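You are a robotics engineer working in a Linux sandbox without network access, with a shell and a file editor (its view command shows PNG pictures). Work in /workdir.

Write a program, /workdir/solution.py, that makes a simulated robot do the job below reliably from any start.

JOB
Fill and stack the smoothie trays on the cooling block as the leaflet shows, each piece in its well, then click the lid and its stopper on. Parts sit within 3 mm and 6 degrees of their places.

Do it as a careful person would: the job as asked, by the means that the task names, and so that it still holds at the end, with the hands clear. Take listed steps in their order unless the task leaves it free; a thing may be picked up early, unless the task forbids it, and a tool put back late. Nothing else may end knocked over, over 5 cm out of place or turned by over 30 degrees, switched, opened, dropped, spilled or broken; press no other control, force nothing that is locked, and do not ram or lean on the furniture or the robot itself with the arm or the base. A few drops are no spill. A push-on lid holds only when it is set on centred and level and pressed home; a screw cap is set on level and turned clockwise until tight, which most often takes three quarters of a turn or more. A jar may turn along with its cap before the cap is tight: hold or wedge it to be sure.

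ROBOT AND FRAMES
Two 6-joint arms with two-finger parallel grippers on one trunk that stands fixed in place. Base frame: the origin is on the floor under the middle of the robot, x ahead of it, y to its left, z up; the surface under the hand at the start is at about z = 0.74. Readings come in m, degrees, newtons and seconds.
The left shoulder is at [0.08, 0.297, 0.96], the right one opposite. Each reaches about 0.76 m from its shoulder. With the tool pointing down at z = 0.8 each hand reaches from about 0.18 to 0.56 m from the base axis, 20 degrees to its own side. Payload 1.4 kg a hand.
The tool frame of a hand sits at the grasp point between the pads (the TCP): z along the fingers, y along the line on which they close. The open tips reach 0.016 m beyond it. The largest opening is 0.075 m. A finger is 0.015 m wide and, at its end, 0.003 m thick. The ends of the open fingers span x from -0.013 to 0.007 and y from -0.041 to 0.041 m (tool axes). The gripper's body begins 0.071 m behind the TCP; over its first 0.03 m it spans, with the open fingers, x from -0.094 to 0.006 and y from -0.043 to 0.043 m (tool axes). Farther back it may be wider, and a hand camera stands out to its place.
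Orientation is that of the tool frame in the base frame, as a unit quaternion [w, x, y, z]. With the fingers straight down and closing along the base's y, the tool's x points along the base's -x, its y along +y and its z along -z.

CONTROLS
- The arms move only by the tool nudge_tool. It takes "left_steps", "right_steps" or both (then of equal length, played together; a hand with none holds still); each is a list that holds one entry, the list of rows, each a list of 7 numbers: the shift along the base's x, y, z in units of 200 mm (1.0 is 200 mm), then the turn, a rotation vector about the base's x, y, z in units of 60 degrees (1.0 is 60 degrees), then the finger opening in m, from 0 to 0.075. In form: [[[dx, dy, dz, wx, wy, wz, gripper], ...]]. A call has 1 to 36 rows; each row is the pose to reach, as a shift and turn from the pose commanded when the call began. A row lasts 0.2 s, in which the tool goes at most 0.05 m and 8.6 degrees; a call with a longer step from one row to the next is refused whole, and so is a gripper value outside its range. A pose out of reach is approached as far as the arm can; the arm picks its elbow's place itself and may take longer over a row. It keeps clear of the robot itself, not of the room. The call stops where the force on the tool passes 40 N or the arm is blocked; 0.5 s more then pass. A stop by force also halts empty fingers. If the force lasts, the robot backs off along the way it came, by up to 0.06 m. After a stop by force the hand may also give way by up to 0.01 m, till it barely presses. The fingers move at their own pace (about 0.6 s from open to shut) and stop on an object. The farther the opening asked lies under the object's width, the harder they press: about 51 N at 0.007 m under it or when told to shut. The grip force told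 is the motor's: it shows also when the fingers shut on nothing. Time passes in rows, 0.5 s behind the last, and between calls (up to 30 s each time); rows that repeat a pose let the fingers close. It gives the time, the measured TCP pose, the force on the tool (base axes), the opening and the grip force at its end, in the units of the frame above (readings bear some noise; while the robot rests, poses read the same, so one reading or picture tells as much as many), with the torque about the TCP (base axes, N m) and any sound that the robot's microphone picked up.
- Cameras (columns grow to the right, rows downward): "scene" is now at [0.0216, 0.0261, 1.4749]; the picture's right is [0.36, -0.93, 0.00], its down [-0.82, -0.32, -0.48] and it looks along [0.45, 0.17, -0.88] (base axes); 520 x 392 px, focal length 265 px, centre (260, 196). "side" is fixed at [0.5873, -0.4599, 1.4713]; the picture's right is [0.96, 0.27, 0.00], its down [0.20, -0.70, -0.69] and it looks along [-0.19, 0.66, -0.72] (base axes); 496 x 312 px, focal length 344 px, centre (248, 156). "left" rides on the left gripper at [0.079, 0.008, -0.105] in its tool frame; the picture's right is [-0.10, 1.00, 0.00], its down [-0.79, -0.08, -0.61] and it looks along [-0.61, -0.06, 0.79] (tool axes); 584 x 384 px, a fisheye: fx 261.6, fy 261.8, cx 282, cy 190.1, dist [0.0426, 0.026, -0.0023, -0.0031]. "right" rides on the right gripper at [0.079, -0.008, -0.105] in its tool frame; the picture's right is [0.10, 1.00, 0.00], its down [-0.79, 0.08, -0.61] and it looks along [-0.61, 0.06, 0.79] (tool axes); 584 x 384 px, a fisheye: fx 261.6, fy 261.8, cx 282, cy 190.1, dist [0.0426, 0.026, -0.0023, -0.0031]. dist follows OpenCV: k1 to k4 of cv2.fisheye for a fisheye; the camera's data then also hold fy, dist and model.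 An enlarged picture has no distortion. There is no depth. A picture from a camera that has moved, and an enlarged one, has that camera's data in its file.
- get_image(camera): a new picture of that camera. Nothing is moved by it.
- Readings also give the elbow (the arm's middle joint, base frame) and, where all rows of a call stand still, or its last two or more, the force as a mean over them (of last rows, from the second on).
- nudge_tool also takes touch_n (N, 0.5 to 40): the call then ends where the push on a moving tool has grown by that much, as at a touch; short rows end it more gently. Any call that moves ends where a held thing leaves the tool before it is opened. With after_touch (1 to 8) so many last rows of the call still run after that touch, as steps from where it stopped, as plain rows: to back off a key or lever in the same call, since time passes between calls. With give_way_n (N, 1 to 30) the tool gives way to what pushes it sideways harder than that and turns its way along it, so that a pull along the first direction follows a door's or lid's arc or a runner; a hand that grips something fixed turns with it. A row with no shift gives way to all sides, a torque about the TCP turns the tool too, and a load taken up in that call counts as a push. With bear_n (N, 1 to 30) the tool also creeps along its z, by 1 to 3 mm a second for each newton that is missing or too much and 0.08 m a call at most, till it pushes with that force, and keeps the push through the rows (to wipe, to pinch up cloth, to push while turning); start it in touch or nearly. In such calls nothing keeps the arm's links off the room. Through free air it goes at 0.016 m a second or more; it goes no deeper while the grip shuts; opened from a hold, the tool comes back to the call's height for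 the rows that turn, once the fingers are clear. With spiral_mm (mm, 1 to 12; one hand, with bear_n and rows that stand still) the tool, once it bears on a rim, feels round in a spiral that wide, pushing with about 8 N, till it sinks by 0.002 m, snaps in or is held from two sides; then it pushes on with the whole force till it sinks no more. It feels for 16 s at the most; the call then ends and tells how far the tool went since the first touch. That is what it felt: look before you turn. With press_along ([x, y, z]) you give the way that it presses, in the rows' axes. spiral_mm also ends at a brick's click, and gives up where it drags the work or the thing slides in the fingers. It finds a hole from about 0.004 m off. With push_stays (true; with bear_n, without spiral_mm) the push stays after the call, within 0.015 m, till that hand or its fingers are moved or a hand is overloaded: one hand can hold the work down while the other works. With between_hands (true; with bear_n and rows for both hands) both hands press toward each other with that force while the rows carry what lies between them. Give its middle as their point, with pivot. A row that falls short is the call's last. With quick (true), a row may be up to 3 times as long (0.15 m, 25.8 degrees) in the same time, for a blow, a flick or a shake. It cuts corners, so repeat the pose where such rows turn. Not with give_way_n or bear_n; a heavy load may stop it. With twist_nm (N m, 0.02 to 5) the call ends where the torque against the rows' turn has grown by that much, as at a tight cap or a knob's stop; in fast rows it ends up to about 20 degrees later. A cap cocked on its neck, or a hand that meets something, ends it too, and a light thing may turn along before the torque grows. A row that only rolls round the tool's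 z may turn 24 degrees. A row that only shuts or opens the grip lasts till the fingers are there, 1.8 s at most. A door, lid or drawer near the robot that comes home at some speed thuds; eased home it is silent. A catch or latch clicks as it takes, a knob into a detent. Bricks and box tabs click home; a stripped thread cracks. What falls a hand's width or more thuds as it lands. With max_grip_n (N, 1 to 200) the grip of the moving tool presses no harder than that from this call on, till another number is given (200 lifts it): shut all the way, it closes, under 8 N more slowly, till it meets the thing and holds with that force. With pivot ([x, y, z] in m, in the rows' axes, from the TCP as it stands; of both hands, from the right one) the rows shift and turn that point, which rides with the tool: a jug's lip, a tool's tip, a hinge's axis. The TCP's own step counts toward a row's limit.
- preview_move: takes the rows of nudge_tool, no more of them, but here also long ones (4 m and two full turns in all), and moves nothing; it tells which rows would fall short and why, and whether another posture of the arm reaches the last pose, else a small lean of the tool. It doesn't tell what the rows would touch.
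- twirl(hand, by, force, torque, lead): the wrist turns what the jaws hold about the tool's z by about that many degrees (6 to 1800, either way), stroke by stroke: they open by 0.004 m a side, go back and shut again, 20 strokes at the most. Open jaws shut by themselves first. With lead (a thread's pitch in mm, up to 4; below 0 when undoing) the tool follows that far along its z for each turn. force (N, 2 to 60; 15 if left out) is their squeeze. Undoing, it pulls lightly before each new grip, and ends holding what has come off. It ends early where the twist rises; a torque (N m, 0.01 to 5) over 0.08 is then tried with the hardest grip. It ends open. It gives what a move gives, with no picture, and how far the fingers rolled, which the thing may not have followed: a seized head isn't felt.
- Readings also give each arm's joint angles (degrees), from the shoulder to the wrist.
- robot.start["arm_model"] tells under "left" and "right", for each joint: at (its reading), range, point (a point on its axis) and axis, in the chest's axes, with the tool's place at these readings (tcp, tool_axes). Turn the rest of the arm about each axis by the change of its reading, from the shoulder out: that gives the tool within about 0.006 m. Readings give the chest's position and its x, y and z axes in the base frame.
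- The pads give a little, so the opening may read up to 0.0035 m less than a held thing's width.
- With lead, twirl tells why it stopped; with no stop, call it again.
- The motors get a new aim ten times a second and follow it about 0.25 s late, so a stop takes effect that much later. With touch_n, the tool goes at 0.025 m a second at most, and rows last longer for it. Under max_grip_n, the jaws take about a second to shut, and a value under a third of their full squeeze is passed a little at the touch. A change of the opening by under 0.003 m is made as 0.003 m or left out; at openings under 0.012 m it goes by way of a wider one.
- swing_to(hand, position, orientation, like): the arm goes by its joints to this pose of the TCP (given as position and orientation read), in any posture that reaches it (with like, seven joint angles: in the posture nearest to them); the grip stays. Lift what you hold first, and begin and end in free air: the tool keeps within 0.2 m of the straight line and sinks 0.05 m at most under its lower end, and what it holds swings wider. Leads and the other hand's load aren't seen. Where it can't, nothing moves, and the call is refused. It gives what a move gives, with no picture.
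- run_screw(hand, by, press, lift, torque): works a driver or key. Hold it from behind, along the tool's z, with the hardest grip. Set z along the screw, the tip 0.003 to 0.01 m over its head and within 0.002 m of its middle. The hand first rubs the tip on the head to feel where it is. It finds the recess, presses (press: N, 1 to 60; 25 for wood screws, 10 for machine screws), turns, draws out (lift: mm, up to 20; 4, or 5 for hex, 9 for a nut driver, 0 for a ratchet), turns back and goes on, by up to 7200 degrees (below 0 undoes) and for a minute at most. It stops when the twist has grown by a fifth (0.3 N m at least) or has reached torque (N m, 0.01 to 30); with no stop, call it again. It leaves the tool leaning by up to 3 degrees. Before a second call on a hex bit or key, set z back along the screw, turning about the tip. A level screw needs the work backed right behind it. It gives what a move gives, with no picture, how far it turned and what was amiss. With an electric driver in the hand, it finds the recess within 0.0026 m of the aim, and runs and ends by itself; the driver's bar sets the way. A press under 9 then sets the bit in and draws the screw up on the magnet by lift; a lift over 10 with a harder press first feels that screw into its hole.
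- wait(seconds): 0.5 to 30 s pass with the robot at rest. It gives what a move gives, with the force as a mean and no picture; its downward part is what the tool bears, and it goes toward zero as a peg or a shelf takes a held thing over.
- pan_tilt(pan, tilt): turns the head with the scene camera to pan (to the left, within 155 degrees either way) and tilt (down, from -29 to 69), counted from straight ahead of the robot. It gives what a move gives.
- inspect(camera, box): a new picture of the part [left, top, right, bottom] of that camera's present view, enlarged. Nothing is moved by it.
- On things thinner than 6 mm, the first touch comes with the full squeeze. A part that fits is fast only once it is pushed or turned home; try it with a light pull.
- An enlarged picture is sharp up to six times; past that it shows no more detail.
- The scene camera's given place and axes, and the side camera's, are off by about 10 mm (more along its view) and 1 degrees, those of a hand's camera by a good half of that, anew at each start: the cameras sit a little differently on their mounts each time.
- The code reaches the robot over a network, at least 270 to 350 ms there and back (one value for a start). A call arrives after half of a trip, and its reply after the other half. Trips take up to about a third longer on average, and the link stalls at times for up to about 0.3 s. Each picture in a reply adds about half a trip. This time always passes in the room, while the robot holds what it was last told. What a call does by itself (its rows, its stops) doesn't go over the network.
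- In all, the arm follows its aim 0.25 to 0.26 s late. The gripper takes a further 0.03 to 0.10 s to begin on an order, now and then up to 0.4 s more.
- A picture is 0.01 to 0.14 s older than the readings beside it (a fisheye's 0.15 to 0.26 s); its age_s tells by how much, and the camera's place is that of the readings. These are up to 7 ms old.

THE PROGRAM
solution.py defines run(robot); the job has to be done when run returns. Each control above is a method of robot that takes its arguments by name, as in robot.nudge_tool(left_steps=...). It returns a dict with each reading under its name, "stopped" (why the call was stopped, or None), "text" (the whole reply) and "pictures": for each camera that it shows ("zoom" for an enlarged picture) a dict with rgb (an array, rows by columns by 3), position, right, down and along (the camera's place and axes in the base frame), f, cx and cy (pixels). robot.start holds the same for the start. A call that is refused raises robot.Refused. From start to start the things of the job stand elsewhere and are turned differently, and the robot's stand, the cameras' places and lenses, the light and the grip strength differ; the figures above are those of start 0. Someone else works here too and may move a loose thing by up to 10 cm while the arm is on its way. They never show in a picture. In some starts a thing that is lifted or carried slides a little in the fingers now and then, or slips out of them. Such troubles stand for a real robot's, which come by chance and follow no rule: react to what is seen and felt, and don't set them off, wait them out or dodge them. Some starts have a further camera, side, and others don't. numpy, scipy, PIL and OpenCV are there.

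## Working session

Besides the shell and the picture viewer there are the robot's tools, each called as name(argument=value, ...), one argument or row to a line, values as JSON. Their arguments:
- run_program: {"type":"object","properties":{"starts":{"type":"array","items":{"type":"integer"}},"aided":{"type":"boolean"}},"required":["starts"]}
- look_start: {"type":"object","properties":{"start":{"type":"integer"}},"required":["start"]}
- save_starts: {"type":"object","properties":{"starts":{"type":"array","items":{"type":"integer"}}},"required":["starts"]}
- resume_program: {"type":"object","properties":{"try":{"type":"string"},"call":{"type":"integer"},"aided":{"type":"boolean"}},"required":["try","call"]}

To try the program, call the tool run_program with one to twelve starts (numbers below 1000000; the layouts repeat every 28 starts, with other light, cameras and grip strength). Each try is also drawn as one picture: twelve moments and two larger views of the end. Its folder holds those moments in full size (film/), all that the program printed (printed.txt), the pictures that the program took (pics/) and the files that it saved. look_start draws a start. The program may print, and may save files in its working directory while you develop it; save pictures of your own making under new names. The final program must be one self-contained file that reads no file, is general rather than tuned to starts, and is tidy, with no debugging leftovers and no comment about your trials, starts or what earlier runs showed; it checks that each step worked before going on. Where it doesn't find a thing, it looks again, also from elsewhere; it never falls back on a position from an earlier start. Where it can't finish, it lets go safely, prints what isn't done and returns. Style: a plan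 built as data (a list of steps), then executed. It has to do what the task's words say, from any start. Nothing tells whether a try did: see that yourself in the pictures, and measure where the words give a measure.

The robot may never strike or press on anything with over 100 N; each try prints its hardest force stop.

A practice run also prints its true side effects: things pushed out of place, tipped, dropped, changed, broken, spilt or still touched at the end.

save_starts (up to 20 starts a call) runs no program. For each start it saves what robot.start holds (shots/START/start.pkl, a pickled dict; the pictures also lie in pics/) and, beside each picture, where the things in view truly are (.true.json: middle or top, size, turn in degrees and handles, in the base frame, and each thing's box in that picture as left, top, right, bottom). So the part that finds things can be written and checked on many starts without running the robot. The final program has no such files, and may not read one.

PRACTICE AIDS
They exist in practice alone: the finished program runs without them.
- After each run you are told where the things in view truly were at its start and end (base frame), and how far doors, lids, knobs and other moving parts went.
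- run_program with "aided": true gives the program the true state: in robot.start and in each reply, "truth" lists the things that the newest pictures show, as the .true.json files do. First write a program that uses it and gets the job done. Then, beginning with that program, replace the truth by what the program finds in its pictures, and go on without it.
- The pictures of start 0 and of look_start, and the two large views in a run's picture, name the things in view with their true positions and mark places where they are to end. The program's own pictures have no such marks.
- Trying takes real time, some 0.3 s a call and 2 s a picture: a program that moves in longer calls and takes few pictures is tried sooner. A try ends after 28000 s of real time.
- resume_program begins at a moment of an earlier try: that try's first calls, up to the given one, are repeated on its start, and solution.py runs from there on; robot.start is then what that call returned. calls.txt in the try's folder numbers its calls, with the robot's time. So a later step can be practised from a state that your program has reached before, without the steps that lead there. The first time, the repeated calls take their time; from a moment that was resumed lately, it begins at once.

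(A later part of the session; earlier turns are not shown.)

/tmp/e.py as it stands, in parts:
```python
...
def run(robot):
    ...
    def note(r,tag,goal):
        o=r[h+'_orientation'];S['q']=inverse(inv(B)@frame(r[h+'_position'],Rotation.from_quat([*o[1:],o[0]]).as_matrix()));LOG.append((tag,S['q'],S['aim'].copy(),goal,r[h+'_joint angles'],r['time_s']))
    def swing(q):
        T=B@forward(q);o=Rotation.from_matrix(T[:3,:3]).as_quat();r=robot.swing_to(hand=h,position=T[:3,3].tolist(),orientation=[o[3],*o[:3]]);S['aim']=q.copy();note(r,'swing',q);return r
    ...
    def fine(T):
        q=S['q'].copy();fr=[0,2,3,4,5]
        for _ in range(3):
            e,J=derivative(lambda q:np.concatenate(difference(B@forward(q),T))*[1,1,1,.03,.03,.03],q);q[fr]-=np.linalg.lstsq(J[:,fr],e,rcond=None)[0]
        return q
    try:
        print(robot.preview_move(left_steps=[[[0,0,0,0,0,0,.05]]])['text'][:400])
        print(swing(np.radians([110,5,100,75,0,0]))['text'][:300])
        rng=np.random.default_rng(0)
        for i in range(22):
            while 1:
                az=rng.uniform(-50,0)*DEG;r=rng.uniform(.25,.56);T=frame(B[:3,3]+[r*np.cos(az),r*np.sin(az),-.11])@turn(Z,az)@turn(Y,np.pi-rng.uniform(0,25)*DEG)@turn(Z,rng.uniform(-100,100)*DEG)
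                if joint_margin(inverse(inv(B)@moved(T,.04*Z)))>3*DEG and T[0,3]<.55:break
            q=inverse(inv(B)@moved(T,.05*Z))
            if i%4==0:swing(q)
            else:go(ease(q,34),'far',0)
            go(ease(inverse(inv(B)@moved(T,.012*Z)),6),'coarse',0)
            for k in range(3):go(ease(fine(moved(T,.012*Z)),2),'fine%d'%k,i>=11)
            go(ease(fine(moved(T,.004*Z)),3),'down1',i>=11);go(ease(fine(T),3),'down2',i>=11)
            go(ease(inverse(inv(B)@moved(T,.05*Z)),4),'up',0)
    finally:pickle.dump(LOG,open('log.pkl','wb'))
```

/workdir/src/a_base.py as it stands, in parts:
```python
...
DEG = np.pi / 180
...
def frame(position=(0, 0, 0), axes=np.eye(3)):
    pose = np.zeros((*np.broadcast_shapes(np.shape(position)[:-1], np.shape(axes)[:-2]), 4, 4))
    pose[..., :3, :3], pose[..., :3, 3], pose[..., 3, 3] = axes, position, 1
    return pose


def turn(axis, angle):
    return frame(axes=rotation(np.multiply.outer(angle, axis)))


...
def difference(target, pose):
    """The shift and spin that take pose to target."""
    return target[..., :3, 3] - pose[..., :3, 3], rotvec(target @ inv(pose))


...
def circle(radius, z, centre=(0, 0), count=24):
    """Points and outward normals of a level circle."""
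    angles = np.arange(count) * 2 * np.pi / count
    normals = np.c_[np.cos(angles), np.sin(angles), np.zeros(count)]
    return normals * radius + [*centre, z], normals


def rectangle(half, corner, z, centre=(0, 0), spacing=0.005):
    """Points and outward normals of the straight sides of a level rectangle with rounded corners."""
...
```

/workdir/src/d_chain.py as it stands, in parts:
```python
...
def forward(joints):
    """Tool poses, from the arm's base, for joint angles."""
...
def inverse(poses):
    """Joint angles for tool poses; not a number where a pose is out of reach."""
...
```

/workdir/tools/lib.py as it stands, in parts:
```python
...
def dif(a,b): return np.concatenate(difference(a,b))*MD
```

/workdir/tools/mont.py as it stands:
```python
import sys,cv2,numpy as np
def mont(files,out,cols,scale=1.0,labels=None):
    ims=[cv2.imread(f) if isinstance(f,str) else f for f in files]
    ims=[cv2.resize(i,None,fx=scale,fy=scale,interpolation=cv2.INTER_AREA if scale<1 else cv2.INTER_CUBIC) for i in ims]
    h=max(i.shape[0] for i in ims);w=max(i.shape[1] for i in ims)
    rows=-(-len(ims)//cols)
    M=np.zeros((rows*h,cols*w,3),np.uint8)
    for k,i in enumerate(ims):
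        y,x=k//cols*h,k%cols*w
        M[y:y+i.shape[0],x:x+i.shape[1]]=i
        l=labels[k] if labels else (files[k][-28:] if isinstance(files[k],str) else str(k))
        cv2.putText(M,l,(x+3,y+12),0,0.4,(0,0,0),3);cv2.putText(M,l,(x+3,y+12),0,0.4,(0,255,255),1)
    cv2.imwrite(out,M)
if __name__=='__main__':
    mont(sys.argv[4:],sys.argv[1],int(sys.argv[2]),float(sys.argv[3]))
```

run_program(
  starts=[9,4],
  aided=true,
)

```text
start 9: the program ran to its end; ended at 400 s after 178 calls; force stops 0; side effects: none; picture: runs/009_start9/film.png
truly, at the start (base frame, m): cooling block middle [0.553, 0.241, 0.755], turned -97.0 degrees; yellow freezer tray middle [0.575, 0.62, 0.768], turned -90.0 degrees; banana round middle [0.432, -0.087, 0.76], turned 10.0 degrees; banana round middle [0.429, -0.029, 0.76], turned 13.0 degrees; banana round middle [0.384, 0.131, 0.75], turned -9.0 degrees; large date middle [0.484, -0.03, 0.758], turned -8.0 degrees; large date middle [0.485, 0.027, 0.758], turned 0.0 degrees; green freezer tray middle [0.54, 0.432, 0.768], turned 0.0 degrees; banana round middle [0.432, 0.082, 0.76], turned 11.0 degrees; dried apricot middle [0.409, 0.02, 0.758], turned 174.0 degrees; banana round middle [0.336, -0.143, 0.76], turned -4.0 degrees; brazil nut middle [0.516, -0.141, 0.758], turned -146.0 degrees; brazil nut middle [0.486, -0.088, 0.758], turned 1.0 degrees; pink freezer tray middle [0.415, 0.62, 0.768], turned -90.0 degrees; dried apricot middle [0.345, 0.03, 0.758], turned -142.0 degrees; banana round middle [0.376, -0.084, 0.76], turned -11.0 degrees
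truly, at the end (base frame, m): cooling block middle [0.553, 0.241, 0.755], turned -97.0 degrees; yellow freezer tray middle [0.575, 0.62, 0.768], turned -90.0 degrees; banana round middle [0.432, -0.087, 0.76], turned 10.0 degrees; banana round middle [0.429, -0.029, 0.76], turned 13.0 degrees; banana round middle [0.384, 0.131, 0.75], turned -9.0 degrees; large date middle [0.484, -0.03, 0.758], turned -8.0 degrees; large date middle [0.485, 0.027, 0.758], turned 0.0 degrees; green freezer tray middle [0.54, 0.432, 0.768], turned 0.0 degrees; banana round middle [0.432, 0.082, 0.76], turned 11.0 degrees; dried apricot middle [0.409, 0.02, 0.758], turned 174.0 degrees; banana round middle [0.336, -0.143, 0.76], turned -4.0 degrees; brazil nut middle [0.516, -0.141, 0.758], turned -146.0 degrees; brazil nut middle [0.486, -0.088, 0.758], turned 1.0 degrees; pink freezer tray middle [0.415, 0.62, 0.768], turned -90.0 degrees; dried apricot middle [0.345, 0.03, 0.758], turned -142.0 degrees; banana round middle [0.376, -0.084, 0.76], turned -11.0 degrees
cpu 2 0.02164912223815918 0.02164881599999996
every row is in reach
time_s: 2.8
left_position: [-0.0278, 0.5366, 0.9765]
left_orientation: [0.003, 0.823, -0.568, -0.011]
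left_contact_force: [0.5, 0.8, -0.3]
left_torque: [-0.01, 0.05, 0.06]
left_finger_gap: 0.0749
left_finger_force: 0.0
left_joint angles: [-109.8, 4.6, 0.0, 100.5, 74.1, 91.0, 0.9]
left_elbow: [0.0461

start 4: the program crashed; ended at 323 s after 145 calls; force stops 0; side effects: none; picture: runs/009_start4/film.png
truly, at the start (base frame, m): cooling block middle [0.511, 0.139, 0.755], turned -29.0 degrees; yellow freezer tray middle [0.619, 0.513, 0.768], turned 74.0 degrees; banana round middle [0.432, -0.187, 0.76], turned 10.0 degrees; banana round middle [0.429, -0.129, 0.76], turned 13.0 degrees; banana round middle [0.432, -0.072, 0.76], turned 11.0 degrees; large date middle [0.484, -0.13, 0.758], turned -8.0 degrees; large date middle [0.485, -0.073, 0.758], turned 0.0 degrees; green freezer tray middle [0.54, 0.332, 0.768], turned 0.0 degrees; banana round middle [0.432, -0.018, 0.76], turned 11.0 degrees; dried apricot middle [0.377, -0.131, 0.758], turned -10.0 degrees; banana round middle [0.325, -0.254, 0.755], turned -100.0 degrees; brazil nut middle [0.485, -0.24, 0.758], turned -1.0 degrees; brazil nut middle [0.539, -0.249, 0.758], turned 44.0 degrees; pink freezer tray middle [0.377, 0.515, 0.768], turned -99.0 degrees; dried apricot middle [0.355, -0.068, 0.758], turned 161.0 degrees; banana round middle [0.489, -0.182, 0.76], turned -96.0 degrees
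truly, at the end (base frame, m): cooling block middle [0.511, 0.139, 0.755], turned -29.0 degrees; yellow freezer tray middle [0.619, 0.513, 0.768], turned 74.0 degrees; banana round middle [0.432, -0.187, 0.76], turned 10.0 degrees; banana round middle [0.429, -0.129, 0.76], turned 13.0 degrees; banana round middle [0.432, -0.072, 0.76], turned 11.0 degrees; large date middle [0.484, -0.13, 0.758], turned -8.0 degrees; large date middle [0.485, -0.073, 0.758], turned 0.0 degrees; green freezer tray middle [0.54, 0.332, 0.768], turned 0.0 degrees; banana round middle [0.432, -0.018, 0.76], turned 11.0 degrees; dried apricot middle [0.377, -0.131, 0.758], turned -10.0 degrees; banana round middle [0.325, -0.254, 0.755], turned -100.0 degrees; brazil nut middle [0.485, -0.24, 0.758], turned -1.0 degrees; brazil nut middle [0.539, -0.249, 0.758], turned 44.0 degrees; pink freezer tray middle [0.377, 0.515, 0.768], turned -99.0 degrees; dried apricot middle [0.355, -0.068, 0.758], turned 161.0 degrees; banana round middle [0.489, -0.182, 0.76], turned -96.0 degrees
cpu 2 0.02168893814086914 0.02166454699999998
every row is in reach
time_s: 3.0
left_position: [-0.0274, 0.5339, 0.9762]
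left_orientation: [0.005, 0.826, -0.564, -0.011]
left_contact_force: [1.6, -2.6, -1.5]
left_torque: [0.0, 0.08, 0.05]
left_finger_gap: 0.075
left_finger_force: 0.0
left_joint angles: [-109.9, 4.1, 0.0, 101.1, 74.2, 91.2, 1.4]
left_elbow: [0.047, 0
Traceback (most recent call last):
  File "solution.py", line 327, in run
    go(ease(fine(moved(T,.004*Z)),3),'down1',i>=11);go(ease(fine(T),3),'down2',i>=11)
                                                    ~~^^^^^^^^^^^^^^^^^^^^^^^^^^^^^^^
  File "solution.py", line 303, in go
    r=robot.nudge_tool(left_steps=[np.c_[sh/.2,sp/(60*DEG),[.04]*len(sh)].tolist()]);S['aim']=aims[-1];q0=S['q'];note(r,tag,path[-1])
Refused: row 3 steps farther than a row can; nothing moved
```

```bash
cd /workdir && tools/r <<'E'
from lib import *
for s in (9,4):
    L=pickle.load(open(f'runs/009_start{s}/log.pkl','rb'))
    for part,LL in (('fixed',L[1:89]),('learn',L[89:])):
      for tag in('swing','coarse','fine0','fine2','down1','down2'):
        E=np.array([(l[1]-l[3])/DEG for l in LL if l[0]==tag]);P=np.array([dif(forward(l[1]),forward(l[3]))[:3] for l in LL if l[0]==tag])
        print(s,part,tag,E.mean(0),E.std(0),'rms mm',np.sqrt((P**2).mean(0)))
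L=pickle.load(open(f'runs/009_start9/log.pkl','rb'))
for a,b in list(zip(L,L[1:]))[8:32]:print('%6s'%b[0],'moved',(b[1]-a[1])/DEG,'lag',(b[2]-b[1])/DEG)
E
```

```text
9 fixed swing [-0.22  0.19 -0.73  1.57 -0.14 -0.9 ] [0.23 0.76 0.1  0.38 0.5  2.97] rms mm [4.87 0.97 3.55]
9 fixed coarse [-0.08  0.16  0.45  0.13  0.14  0.03] [0.13 0.41 0.27 0.3  0.29 0.24] rms mm [3.42 1.7  3.34]
9 fixed fine0 [ 0.01  0.04  0.01 -0.08 -0.04 -0.05] [0.11 0.15 0.21 0.29 0.27 0.26] rms mm [1.13 0.98 1.16]
9 fixed fine2 [-0.07 -0.02  0.1   0.1  -0.05 -0.06] [0.15 0.11 0.34 0.21 0.34 0.25] rms mm [1.83 1.18 1.02]
9 fixed down1 [ 0.01 -0.09  0.26  0.29  0.06  0.03] [0.12 0.1  0.25 0.21 0.25 0.22] rms mm [2.34 1.57 1.34]
9 fixed down2 [-0.04  0.01  0.1   0.39 -0.01  0.01] [0.11 0.09 0.25 0.22 0.29 0.25] rms mm [2.37 1.03 1.31]
9 learn swing [-0.28  0.41  0.16  1.45 -0.57 -3.05] [0.42 0.88 0.87 0.55 0.16 1.47] rms mm [9.84 1.11 3.61]
9 learn coarse [ 0.01  0.17 -0.1   0.2  -0.05 -0.1 ] [0.18 0.24 0.35 0.38 0.15 0.18] rms mm [1.26 1.29 1.6 ]
9 learn fine0 [-0.01 -0.    0.04  0.   -0.1   0.02] [0.17 0.11 0.42 0.37 0.16 0.17] rms mm [2.24 1.12 1.5 ]
9 learn fine2 [-0.06  0.04 -0.06  0.1   0.07  0.02] [0.11 0.09 0.35 0.29 0.18 0.13] rms mm [1.34 1.09 1.53]
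9 learn down1 [ 0.01 -0.1  -0.14  0.17  0.05 -0.14] [0.09 0.11 0.41 0.29 0.13 0.17] rms mm [1.33 1.21 2.32]
9 learn down2 [-0.05 -0.08  0.06 -0.2   0.04  0.01] [0.09 0.1  0.43 0.34 0.12 0.12] rms mm [1.12 0.98 1.63]
4 fixed swing [-0.04 -0.09 -0.75  1.34 -0.07 -0.55] [0.13 1.02 0.1  0.53 0.35 2.97] rms mm [3.67 1.44 5.89]
4 fixed coarse [-0.02  0.09  0.33  0.08  0.14 -0.04] [0.1  0.19 0.17 0.23 0.29 0.21] rms mm [2.39 1.46 2.54]
4 fixed fine0 [-0.03 -0.05 -0.08 -0.03 -0.05  0.02] [0.12 0.11 0.26 0.31 0.26 0.14] rms mm [1.09 0.89 1.09]
4 fixed fine2 [-0.06  0.02 -0.03 -0.   -0.02 -0.09] [0.14 0.07 0.25 0.16 0.26 0.19] rms mm [1.73 1.01 1.15]
4 fixed down1 [ 0.   -0.05  0.34  0.12  0.02  0.07] [0.19 0.05 0.23 0.11 0.28 0.15] rms mm [2.78 1.38 1.99]
4 fixed down2 [-0.03  0.01  0.22  0.14 -0.04 -0.03] [0.13 0.04 0.17 0.16 0.28 0.19] rms mm [1.99 1.26 1.44]
4 learn swing [-0.46  0.2   0.27  1.07 -0.27 -4.21] [0.53 1.18 1.09 0.82 0.08 0.6 ] rms mm [9.99 1.86 2.08]
4 learn coarse [ 0.03 -0.28 -0.81  1.18 -0.06  0.01] [0.22 1.03 1.77 2.37 0.13 0.22] rms mm [ 2.39  0.77 14.95]
4 learn fine0 [ 0.01 -0.31 -0.7   1.07 -0.04 -0.08] [0.13 0.5  1.89 3.2  0.15 0.18] rms mm [ 1.06  1.13 10.02]
4 learn fine2 [ 0.02 -0.38  0.09  0.04 -0.03 -0.02] [0.06 1.   0.31 0.41 0.12 0.06] rms mm [1.37 0.87 7.62]
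4 learn down1 [ 0.18 -0.54 -0.3   0.44 -0.21  0.08] [0.28 1.35 0.67 0.29 0.53 0.12] rms mm [1.51 1.03 8.65]
4 learn down2 [-0.05 -0.05  0.36 -0.32  0.03 -0.07] [0.08 0.09 0.51 0.32 0.2  0.1 ] rms mm [1.46 0.81 2.14]
   far moved [ 13.38 -26.02  28.01 -18.44  -3.36  33.27] lag [ 0.5  -0.9   0.99 -1.25 -0.77  1.02]
coarse moved [  0.03   6.09   6.32 -10.34   0.74   0.36] lag [ 0.47  0.57  0.78 -1.19  0.49  0.66]
 fine0 moved [ 0.07 -0.2  -1.09  0.31 -0.67 -0.12] lag [ 0.5  -0.2  -1.1   1.14 -1.02  0.11]
 fine1 moved [ 0.15  0.14  0.78 -0.13 -0.1   0.58] lag [ 0.32 -0.54  0.53  0.14  0.13  0.37]
 fine2 moved [-0.29 -0.08 -0.83  0.31  0.53 -0.54] lag [-0.17 -0.32 -0.99  0.89  0.57 -0.85]
 down1 moved [ 0.24  0.09  2.74 -3.14 -0.31 -0.6 ] lag [ 0.23 -0.49  0.91 -1.46 -0.81 -0.65]
 down2 moved [-0.29  0.12  0.94 -1.85  0.76  0.38] lag [-0.36 -0.52  1.09 -1.41  0.59  0.6 ]
    up moved [ 0.25 -6.32 -9.04 13.66 -0.94  0.29] lag [ 0.35 -0.74 -1.03  1.72 -0.78  0.67]
   far moved [ -8.15  49.21 -60.96  24.45   3.56  41.17] lag [-0.46  1.3  -1.29  1.12  0.57  0.92]
coarse moved [-0.04  1.52  6.28 -7.31 -0.56  0.16] lag [-0.43  1.42  0.71 -1.08 -0.87 -0.14]
 fine0 moved [ 0.12 -0.04 -0.16 -0.43  0.35 -0.32] lag [-0.15 -0.36 -1.14 -0.84  0.78 -0.73]
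 fine1 moved [-0.12 -0.01 -0.01  0.07 -0.37  0.31] lag [-0.43 -0.39  0.04 -0.09 -0.85  0.76]
 fine2 moved [ 0.16 -0.01  0.44 -0.17  0.19 -0.17] lag [-0.18 -0.39  0.73 -0.84  0.96 -0.87]
 down1 moved [-0.14 -0.15  2.07 -2.28 -0.05  0.08] lag [-0.44 -0.25  0.53 -0.92  0.02 -0.07]
 down2 moved [-0.01 -0.12  0.97 -1.21 -0.04 -0.25] lag [-0.43 -0.28  0.73 -1.17  0.07 -0.74]
    up moved [ 0.08 -1.97 -9.62 11.06  0.28  0.55] lag [-0.1  -1.33 -1.26  1.39  0.77  0.55]
   far moved [-47.74 -37.4   50.05 -21.61   1.34  38.87] lag [-0.5  -1.01  0.84 -0.89  0.91  0.79]
coarse moved [-0.45  5.2   6.02 -9.08 -0.4  -0.49] lag [-0.05  0.79  0.55 -1.15 -0.69 -0.51]
 fine0 moved [ 0.34  0.07 -1.41  0.56  0.56  0.5 ] lag [ 0.39 -0.47 -0.85  0.79  0.81  0.72]
 fine1 moved [ 0.02  0.01  0.64  0.4  -0.61 -0.06] lag [-0.03 -0.41  0.63 -0.42 -0.57 -1.03]
 fine2 moved [-0.16  0.02 -0.76 -0.16  0.78 -0.39] lag [ 0.13 -0.42 -0.82 -1.15  0.65 -0.64]
 down1 moved [ 0.17  0.03  2.51 -3.14 -0.54  0.5 ] lag [ 0.4  -0.43  1.07 -1.32 -0.91  0.79]
 down2 moved [-0.1   0.03  1.11 -1.7   0.17 -0.09] lag [ 0.13 -0.43  1.07 -1.33 -0.14  0.05]
    up moved [ 0.21 -5.66 -7.99 12.09 -0.06 -0.37] lag [ 0.27 -0.7  -1.47  1.94  0.02 -0.6 ]
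```

```bash
cd /workdir && tools/r <<'E'
s=open('/tmp/e.py').read();a=s.index('    try:')
s=s[:a]+'''    try:
        rng=np.random.default_rng(0)
        for i,(r,tl,ro) in enumerate([(.26,0,40),(.36,0,-80),(.44,3,0),(.52,20,60)]):
            az=-.5;T=frame(B[:3,3]+[r*np.cos(az),r*np.sin(az),-.07])@turn(Z,az)@turn(Y,np.pi-tl*DEG)@turn(Z,ro*DEG);q=inverse(inv(B)@T)
            swing(q);note(robot.wait(seconds=.5),'wait',q)
            for k in range(70):
                while 1:
                    use=rng.random(6)<[.7,.2,.7,.7,.7,.7]
                    step=np.sign(q-S['q']+rng.normal(size=6)*DEG)*rng.uniform(.4,3.2,6)*[.5,1.3,1,1.1,1,1]*use*DEG
                    aim=S['q']+step;sh,sp=difference(forward(aim),forward(S['aim']))
                    if norm(sh)<.049 and norm(sp)<8.5*DEG and aim[3]<87*DEG:break
                r=robot.nudge_tool(left_steps=[[[*(sh/.2),*(sp/(60*DEG)),.04]]]);S['aim']=aim;note(r,i,step)
                if k%10==0:note(robot.wait(seconds=1),'wait',q)
    finally:pickle.dump(LOG,open('log.pkl','wb'))
'''
open('/tmp/e.py','w').write(s)
E
cat src/a_base.py src/b_parts.py src/d_chain.py /tmp/e.py > solution.py
```

```text
(no output)
```

run_program(
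  starts=[9,4],
  aided=true,
)

```text
start 9: the program ran to its end; ended at 362 s after 316 calls; force stops 0; side effects: none; picture: runs/010_start9/film.png
truly, at the start (base frame, m): cooling block middle [0.553, 0.241, 0.755], turned -97.0 degrees; yellow freezer tray middle [0.575, 0.62, 0.768], turned -90.0 degrees; banana round middle [0.432, -0.087, 0.76], turned 10.0 degrees; banana round middle [0.429, -0.029, 0.76], turned 13.0 degrees; banana round middle [0.384, 0.131, 0.75], turned -9.0 degrees; large date middle [0.484, -0.03, 0.758], turned -8.0 degrees; large date middle [0.485, 0.027, 0.758], turned 0.0 degrees; green freezer tray middle [0.54, 0.432, 0.768], turned 0.0 degrees; banana round middle [0.432, 0.082, 0.76], turned 11.0 degrees; dried apricot middle [0.409, 0.02, 0.758], turned 174.0 degrees; banana round middle [0.336, -0.143, 0.76], turned -4.0 degrees; brazil nut middle [0.516, -0.141, 0.758], turned -146.0 degrees; brazil nut middle [0.486, -0.088, 0.758], turned 1.0 degrees; pink freezer tray middle [0.415, 0.62, 0.768], turned -90.0 degrees; dried apricot middle [0.345, 0.03, 0.758], turned -142.0 degrees; banana round middle [0.376, -0.084, 0.76], turned -11.0 degrees
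truly, at the end (base frame, m): cooling block middle [0.553, 0.241, 0.755], turned -97.0 degrees; yellow freezer tray middle [0.575, 0.62, 0.768], turned -90.0 degrees; banana round middle [0.432, -0.087, 0.76], turned 10.0 degrees; banana round middle [0.429, -0.029, 0.76], turned 13.0 degrees; banana round middle [0.384, 0.131, 0.75], turned -9.0 degrees; large date middle [0.484, -0.03, 0.758], turned -8.0 degrees; large date middle [0.485, 0.027, 0.758], turned 0.0 degrees; green freezer tray middle [0.54, 0.432, 0.768], turned 0.0 degrees; banana round middle [0.432, 0.082, 0.76], turned 11.0 degrees; dried apricot middle [0.409, 0.02, 0.758], turned 174.0 degrees; banana round middle [0.336, -0.143, 0.76], turned -4.0 degrees; brazil nut middle [0.516, -0.141, 0.758], turned -146.0 degrees; brazil nut middle [0.486, -0.088, 0.758], turned 1.0 degrees; pink freezer tray middle [0.415, 0.62, 0.768], turned -90.0 degrees; dried apricot middle [0.345, 0.03, 0.758], turned -142.0 degrees; banana round middle [0.376, -0.084, 0.76], turned -11.0 degrees
cpu 2 0.020606040954589844 0.020573226

start 4: the program ran to its end; ended at 364 s after 316 calls; force stops 0; side effects: none; picture: runs/010_start4/film.png
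truly, at the start (base frame, m): cooling block middle [0.511, 0.139, 0.755], turned -29.0 degrees; yellow freezer tray middle [0.619, 0.513, 0.768], turned 74.0 degrees; banana round middle [0.432, -0.187, 0.76], turned 10.0 degrees; banana round middle [0.429, -0.129, 0.76], turned 13.0 degrees; banana round middle [0.432, -0.072, 0.76], turned 11.0 degrees; large date middle [0.484, -0.13, 0.758], turned -8.0 degrees; large date middle [0.485, -0.073, 0.758], turned 0.0 degrees; green freezer tray middle [0.54, 0.332, 0.768], turned 0.0 degrees; banana round middle [0.432, -0.018, 0.76], turned 11.0 degrees; dried apricot middle [0.377, -0.131, 0.758], turned -10.0 degrees; banana round middle [0.325, -0.254, 0.755], turned -100.0 degrees; brazil nut middle [0.485, -0.24, 0.758], turned -1.0 degrees; brazil nut middle [0.539, -0.249, 0.758], turned 44.0 degrees; pink freezer tray middle [0.377, 0.515, 0.768], turned -99.0 degrees; dried apricot middle [0.355, -0.068, 0.758], turned 161.0 degrees; banana round middle [0.489, -0.182, 0.76], turned -96.0 degrees
truly, at the end (base frame, m): cooling block middle [0.511, 0.139, 0.755], turned -29.0 degrees; yellow freezer tray middle [0.619, 0.513, 0.768], turned 74.0 degrees; banana round middle [0.432, -0.187, 0.76], turned 10.0 degrees; banana round middle [0.429, -0.129, 0.76], turned 13.0 degrees; banana round middle [0.432, -0.072, 0.76], turned 11.0 degrees; large date middle [0.484, -0.13, 0.758], turned -8.0 degrees; large date middle [0.485, -0.073, 0.758], turned 0.0 degrees; green freezer tray middle [0.54, 0.332, 0.768], turned 0.0 degrees; banana round middle [0.432, -0.018, 0.76], turned 11.0 degrees; dried apricot middle [0.377, -0.131, 0.758], turned -10.0 degrees; banana round middle [0.325, -0.254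, 0.755], turned -100.0 degrees; brazil nut middle [0.485, -0.24, 0.758], turned -1.0 degrees; brazil nut middle [0.539, -0.249, 0.758], turned 44.0 degrees; pink freezer tray middle [0.377, 0.515, 0.768], turned -99.0 degrees; dried apricot middle [0.355, -0.068, 0.758], turned 161.0 degrees; banana round middle [0.489, -0.182, 0.76], turned -96.0 degrees
cpu 2 0.02387523651123047 0.02387483899999998
```

```bash
cd /workdir && cat >> tools/lib.py <<'E'
COLS=[(255,0,0),(0,160,0),(0,0,255),(0,0,0),(200,0,200),(0,160,255),(160,160,0)]
def plot(series,xr,yr,dx,dy,size=(420,280)):
    im=np.full((size[1],size[0],3),255,np.uint8);f=lambda x,y:(int((x-xr[0])/(xr[1]-xr[0])*size[0]),int((yr[1]-y)/(yr[1]-yr[0])*size[1]))
    for x in np.arange(np.ceil(xr[0]/dx),xr[1]/dx)*dx:cv2.line(im,f(x,yr[0]),f(x,yr[1]),(220 if x else 120,)*3)
    for y in np.arange(np.ceil(yr[0]/dy),yr[1]/dy)*dy:cv2.line(im,f(xr[0],y),f(xr[1],y),(220 if y else 120,)*3)
    for k,(xs,ys) in enumerate(series):
        for x,y in zip(xs,ys):cv2.circle(im,f(x,y),2,COLS[k%7],-1)
    return cv2.rectangle(im,(0,0),(size[0]-1,size[1]-1),0)
E
tools/r <<'E'
from lib import *
ims=[];lab=[]
for s in (9,4):
    L=pickle.load(open(f'runs/010_start{s}/log.pkl','rb'))
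    for j in range(6):
        ims.append(plot([np.array([(b[3][j],b[2][j]-b[1][j]) for b in L if b[0]==i]).T/DEG for i in range(4)],(-4.2,4.2),(-2.6,2.6),1,.5));lab.append(f'{s} j{j}')
    W=np.array([(b[1]-a[1])/DEG for a,b in zip(L,L[1:]) if b[0]=='wait' and a[0]!='swing']);print('creep',W.std(0),abs(W).max(0))
mont(ims,'v/a.png',3,1,lab)
E
```

```text
creep [0.09 0.12 0.16 0.37 0.2  0.23] [0.21 0.5  0.53 0.95 0.5  0.55]
creep [0.09 0.08 0.19 0.28 0.19 0.19] [0.24 0.18 0.57 0.61 0.43 0.56]
```

View /workdir/v/a.png

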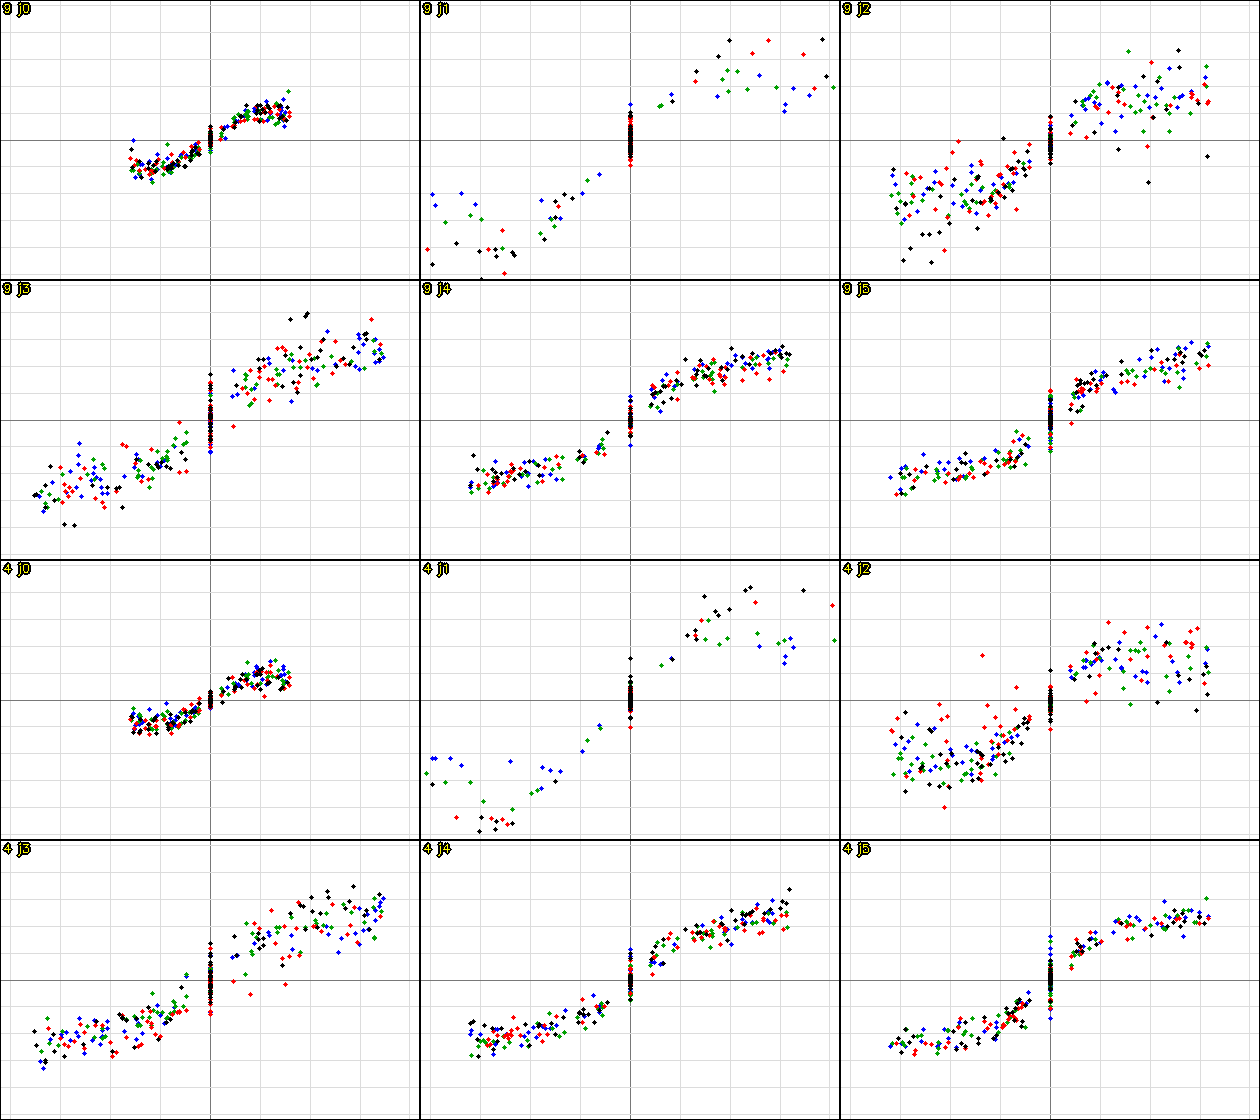

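```bash
cd /workdir && sed -i 's/,.04\]\]\]);S/,.04]]*6]);S/; s/range(70)/range(50)/; s/k%10==0/k%7==0/' /tmp/e.py && cat src/a_base.py src/b_parts.py src/d_chain.py /tmp/e.py > solution.py
cat > /tmp/a.py <<'E'
from lib import *
ims=[];lab=[]
for s in (9,4):
    L=pickle.load(open(f'runs/011_start{s}/log.pkl','rb'))
    for j in range(6):
        ims.append(plot([np.array([(b[3][j],b[2][j]-b[1][j]) for b in L if b[0]==i and (j==1 or b[3][1]==0)]).T/DEG for i in range(4)],(-4.2,4.2),(-2.6,2.6),1,.5));lab.append(f'{s} j{j}')
    W=np.array([(b[1]-a[1])/DEG for a,b in zip(L,L[1:]) if b[0]=='wait' and a[0]!='swing']);print('creep',W.std(0),abs(W).max(0))
mont(ims,'v/a.png',3,1,lab)
E
```

```text
(no output)
```

run_program(
  starts=[9,4],
  aided=true,
)

```text
start 9: the program ran to its end; ended at 480 s after 240 calls; force stops 0; side effects: none; picture: runs/011_start9/film.png
truly, at the start (base frame, m): cooling block middle [0.553, 0.241, 0.755], turned -97.0 degrees; yellow freezer tray middle [0.575, 0.62, 0.768], turned -90.0 degrees; banana round middle [0.432, -0.087, 0.76], turned 10.0 degrees; banana round middle [0.429, -0.029, 0.76], turned 13.0 degrees; banana round middle [0.384, 0.131, 0.75], turned -9.0 degrees; large date middle [0.484, -0.03, 0.758], turned -8.0 degrees; large date middle [0.485, 0.027, 0.758], turned 0.0 degrees; green freezer tray middle [0.54, 0.432, 0.768], turned 0.0 degrees; banana round middle [0.432, 0.082, 0.76], turned 11.0 degrees; dried apricot middle [0.409, 0.02, 0.758], turned 174.0 degrees; banana round middle [0.336, -0.143, 0.76], turned -4.0 degrees; brazil nut middle [0.516, -0.141, 0.758], turned -146.0 degrees; brazil nut middle [0.486, -0.088, 0.758], turned 1.0 degrees; pink freezer tray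 middle [0.415, 0.62, 0.768], turned -90.0 degrees; dried apricot middle [0.345, 0.03, 0.758], turned -142.0 degrees; banana round middle [0.376, -0.084, 0.76], turned -11.0 degrees
truly, at the end (base frame, m): cooling block middle [0.553, 0.241, 0.755], turned -97.0 degrees; yellow freezer tray middle [0.575, 0.62, 0.768], turned -90.0 degrees; banana round middle [0.432, -0.087, 0.76], turned 10.0 degrees; banana round middle [0.429, -0.029, 0.76], turned 13.0 degrees; banana round middle [0.384, 0.131, 0.75], turned -9.0 degrees; large date middle [0.484, -0.03, 0.758], turned -8.0 degrees; large date middle [0.485, 0.027, 0.758], turned 0.0 degrees; green freezer tray middle [0.54, 0.432, 0.768], turned 0.0 degrees; banana round middle [0.432, 0.082, 0.76], turned 11.0 degrees; dried apricot middle [0.409, 0.02, 0.758], turned 174.0 degrees; banana round middle [0.336, -0.143, 0.76], turned -4.0 degrees; brazil nut middle [0.516, -0.141, 0.758], turned -146.0 degrees; brazil nut middle [0.486, -0.088, 0.758], turned 1.0 degrees; pink freezer tray middle [0.415, 0.62, 0.768], turned -90.0 degrees; dried apricot middle [0.345, 0.03, 0.758], turned -142.0 degrees; banana round middle [0.376, -0.084, 0.76], turned -11.0 degrees
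cpu 2 0.022513866424560547 0.02251362699999998

start 4: the program ran to its end; ended at 481 s after 240 calls; force stops 0; side effects: none; picture: runs/011_start4/film.png
truly, at the start (base frame, m): cooling block middle [0.511, 0.139, 0.755], turned -29.0 degrees; yellow freezer tray middle [0.619, 0.513, 0.768], turned 74.0 degrees; banana round middle [0.432, -0.187, 0.76], turned 10.0 degrees; banana round middle [0.429, -0.129, 0.76], turned 13.0 degrees; banana round middle [0.432, -0.072, 0.76], turned 11.0 degrees; large date middle [0.484, -0.13, 0.758], turned -8.0 degrees; large date middle [0.485, -0.073, 0.758], turned 0.0 degrees; green freezer tray middle [0.54, 0.332, 0.768], turned 0.0 degrees; banana round middle [0.432, -0.018, 0.76], turned 11.0 degrees; dried apricot middle [0.377, -0.131, 0.758], turned -10.0 degrees; banana round middle [0.325, -0.254, 0.755], turned -100.0 degrees; brazil nut middle [0.485, -0.24, 0.758], turned -1.0 degrees; brazil nut middle [0.539, -0.249, 0.758], turned 44.0 degrees; pink freezer tray middle [0.377, 0.515, 0.768], turned -99.0 degrees; dried apricot middle [0.355, -0.068, 0.758], turned 161.0 degrees; banana round middle [0.489, -0.182, 0.76], turned -96.0 degrees
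truly, at the end (base frame, m): cooling block middle [0.511, 0.139, 0.755], turned -29.0 degrees; yellow freezer tray middle [0.619, 0.513, 0.768], turned 74.0 degrees; banana round middle [0.432, -0.187, 0.76], turned 10.0 degrees; banana round middle [0.429, -0.129, 0.76], turned 13.0 degrees; banana round middle [0.432, -0.072, 0.76], turned 11.0 degrees; large date middle [0.484, -0.13, 0.758], turned -8.0 degrees; large date middle [0.485, -0.073, 0.758], turned 0.0 degrees; green freezer tray middle [0.54, 0.332, 0.768], turned 0.0 degrees; banana round middle [0.432, -0.018, 0.76], turned 11.0 degrees; dried apricot middle [0.377, -0.131, 0.758], turned -10.0 degrees; banana round middle [0.325, -0.254, 0.755], turned -100.0 degrees; brazil nut middle [0.485, -0.24, 0.758], turned -1.0 degrees; brazil nut middle [0.539, -0.249, 0.758], turned 44.0 degrees; pink freezer tray middle [0.377, 0.515, 0.768], turned -99.0 degrees; dried apricot middle [0.355, -0.068, 0.758], turned 161.0 degrees; banana round middle [0.489, -0.182, 0.76], turned -96.0 degrees
cpu 2 0.02160167694091797 0.02160117699999997
```

```bash
cd /workdir && tools/r /tmp/a.py
```

```text
creep [0.02 0.05 0.08 0.07 0.03 0.04] [0.06 0.14 0.22 0.2  0.09 0.14]
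creep [0.02 0.05 0.09 0.07 0.03 0.02] [0.05 0.12 0.2  0.16 0.13 0.09]
```

View /workdir/v/a.png

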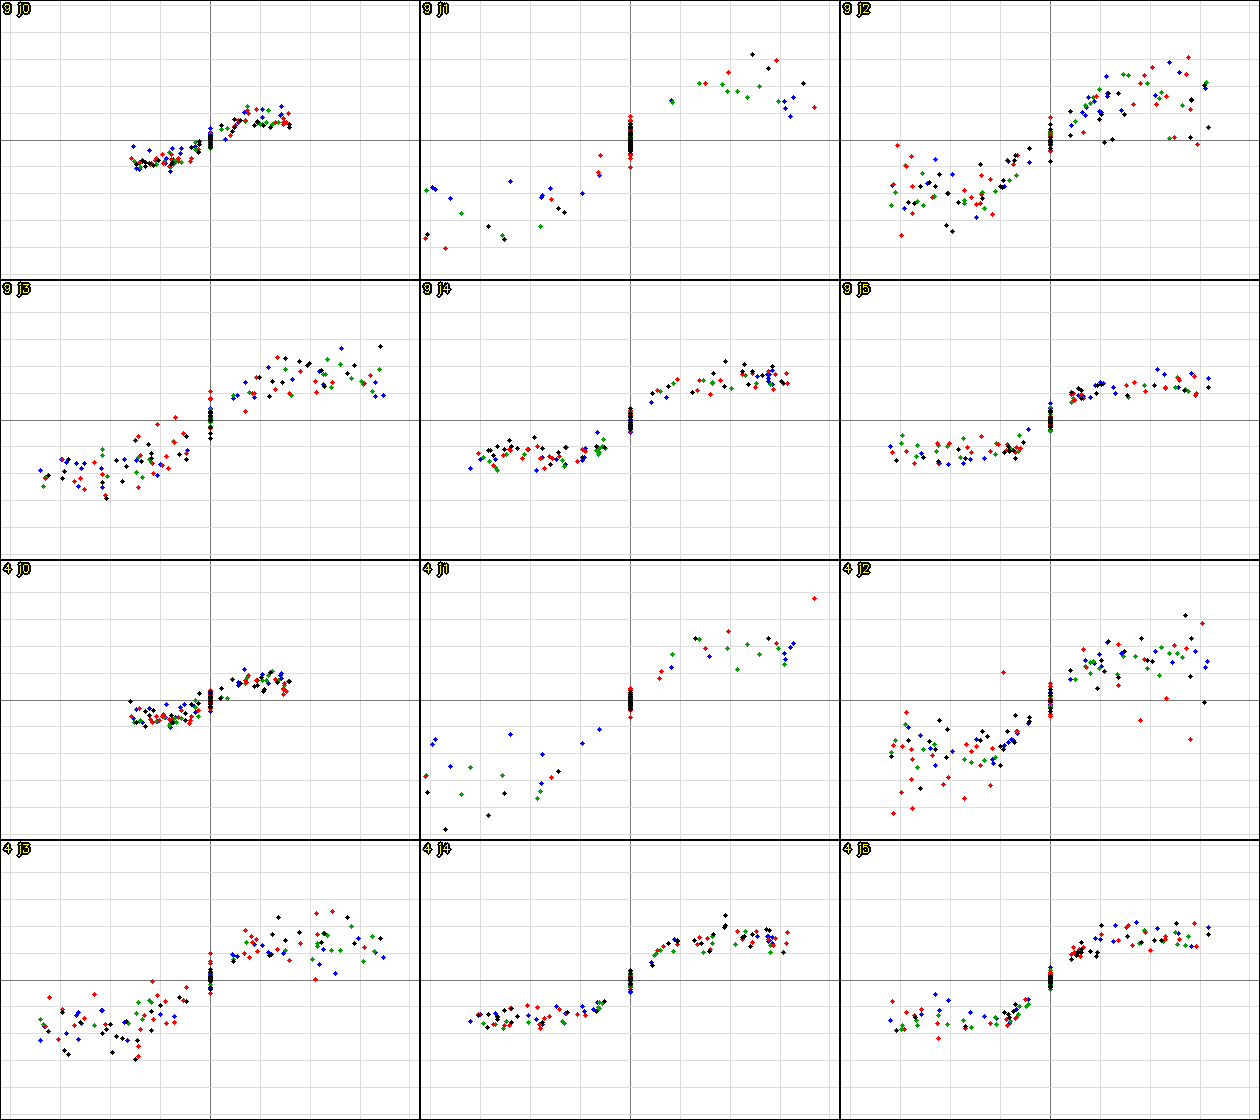

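```bash
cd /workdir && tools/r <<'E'
from lib import *
def jq(l): a=np.array(l[4]);return np.array([-a[0],a[1],a[3],a[4],90-a[5],-a[6]])*DEG
ims=[];lab=[]
for s in (9,4):
    L=pickle.load(open(f'runs/011_start{s}/log.pkl','rb'))
    A=np.array([jq(l) for l in L]);Q=np.array([l[1] for l in L]);sg=np.sign([np.corrcoef(A[:,j],Q[:,j])[0,1] for j in range(6)]);A=A*sg;print('sign',sg,'diff',((A-Q)/DEG).mean(0),((A-Q)/DEG).std(0))
    print('pos diff',(forward(A)-forward(Q))[:,:3,3].std(0)*1e3)
    d=np.diff(A,axis=0)/DEG;w=np.array([b[0]=='wait' and a[0]!='swing' for a,b in zip(L,L[1:])]);print('wait joints',d[w].std(0),'pos',np.diff(forward(Q)[:,:3,3],axis=0)[w].std(0)*1e3)
    st=np.array([l[3] for l in L[1:]])/DEG;m=np.array([type(l[0])==int for l in L[1:]]);lag=(np.array([l[2] for l in L])-A)/DEG;po=np.array([l[0] if type(l[0])==int else -1 for l in L[1:]])
    print('unmoved',[ (d[m&(st[:,j]==0),j].std().round(2), np.polyfit(lag[:-1][m&(st[:,j]==0),j],d[m&(st[:,j]==0),j],1)[0].round(2)) for j in range(6)])
    for j in (0,2,3,4):
        ims.append(plot([(st[po==i,j],d[po==i,j]) for i in range(4)],(-3.5,3.5),(-2.6,2.6),1,.5));lab.append(f'{s} j{j} moved v step')
    for j in (0,2,3,4):
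        k=abs(d[:,j])>.3
        ims.append(plot([(A[1:][(po==i)&k,j]/DEG-np.mean(A[1:][po==i,j])/DEG,lag[1:][(po==i)&k,j]) for i in range(4)],(-3.5,3.5),(-2.6,2.6),1,.5));lab.append(f'{s} j{j} lag v q')
mont(ims,'v/a.png',4,1,lab)
E
```

```text
sign [ 1.  1.  1.  1. -1.  1.] diff [-0.   -0.    0.01  0.    0.    0.01] [0.04 0.06 0.1  0.08 0.05 0.05]
pos diff [0.23 0.24 0.27]
wait joints [0.02 0.03 0.04 0.03 0.03 0.02] pos [0.13 0.12 0.14]
unmoved [(np.float64(0.09), np.float64(-0.2)), (np.float64(0.14), np.float64(-0.03)), (np.float64(0.13), np.float64(-0.08)), (np.float64(0.14), np.float64(-0.04)), (np.float64(0.1), np.float64(-0.1)), (np.float64(0.09), np.float64(-0.06))]
sign [ 1.  1.  1.  1. -1.  1.] diff [ 0.    0.    0.01 -0.01  0.    0.  ] [0.04 0.07 0.1  0.09 0.05 0.06]
pos diff [0.23 0.23 0.24]
wait joints [0.02 0.02 0.07 0.02 0.02 0.03] pos [0.15 0.12 0.15]
unmoved [(np.float64(0.1), np.float64(-0.28)), (np.float64(0.05), np.float64(-0.04)), (np.float64(0.08), np.float64(-0.01)), (np.float64(0.08), np.float64(-0.06)), (np.float64(0.09), np.float64(-0.13)), (np.float64(0.07), np.float64(-0.07))]
```

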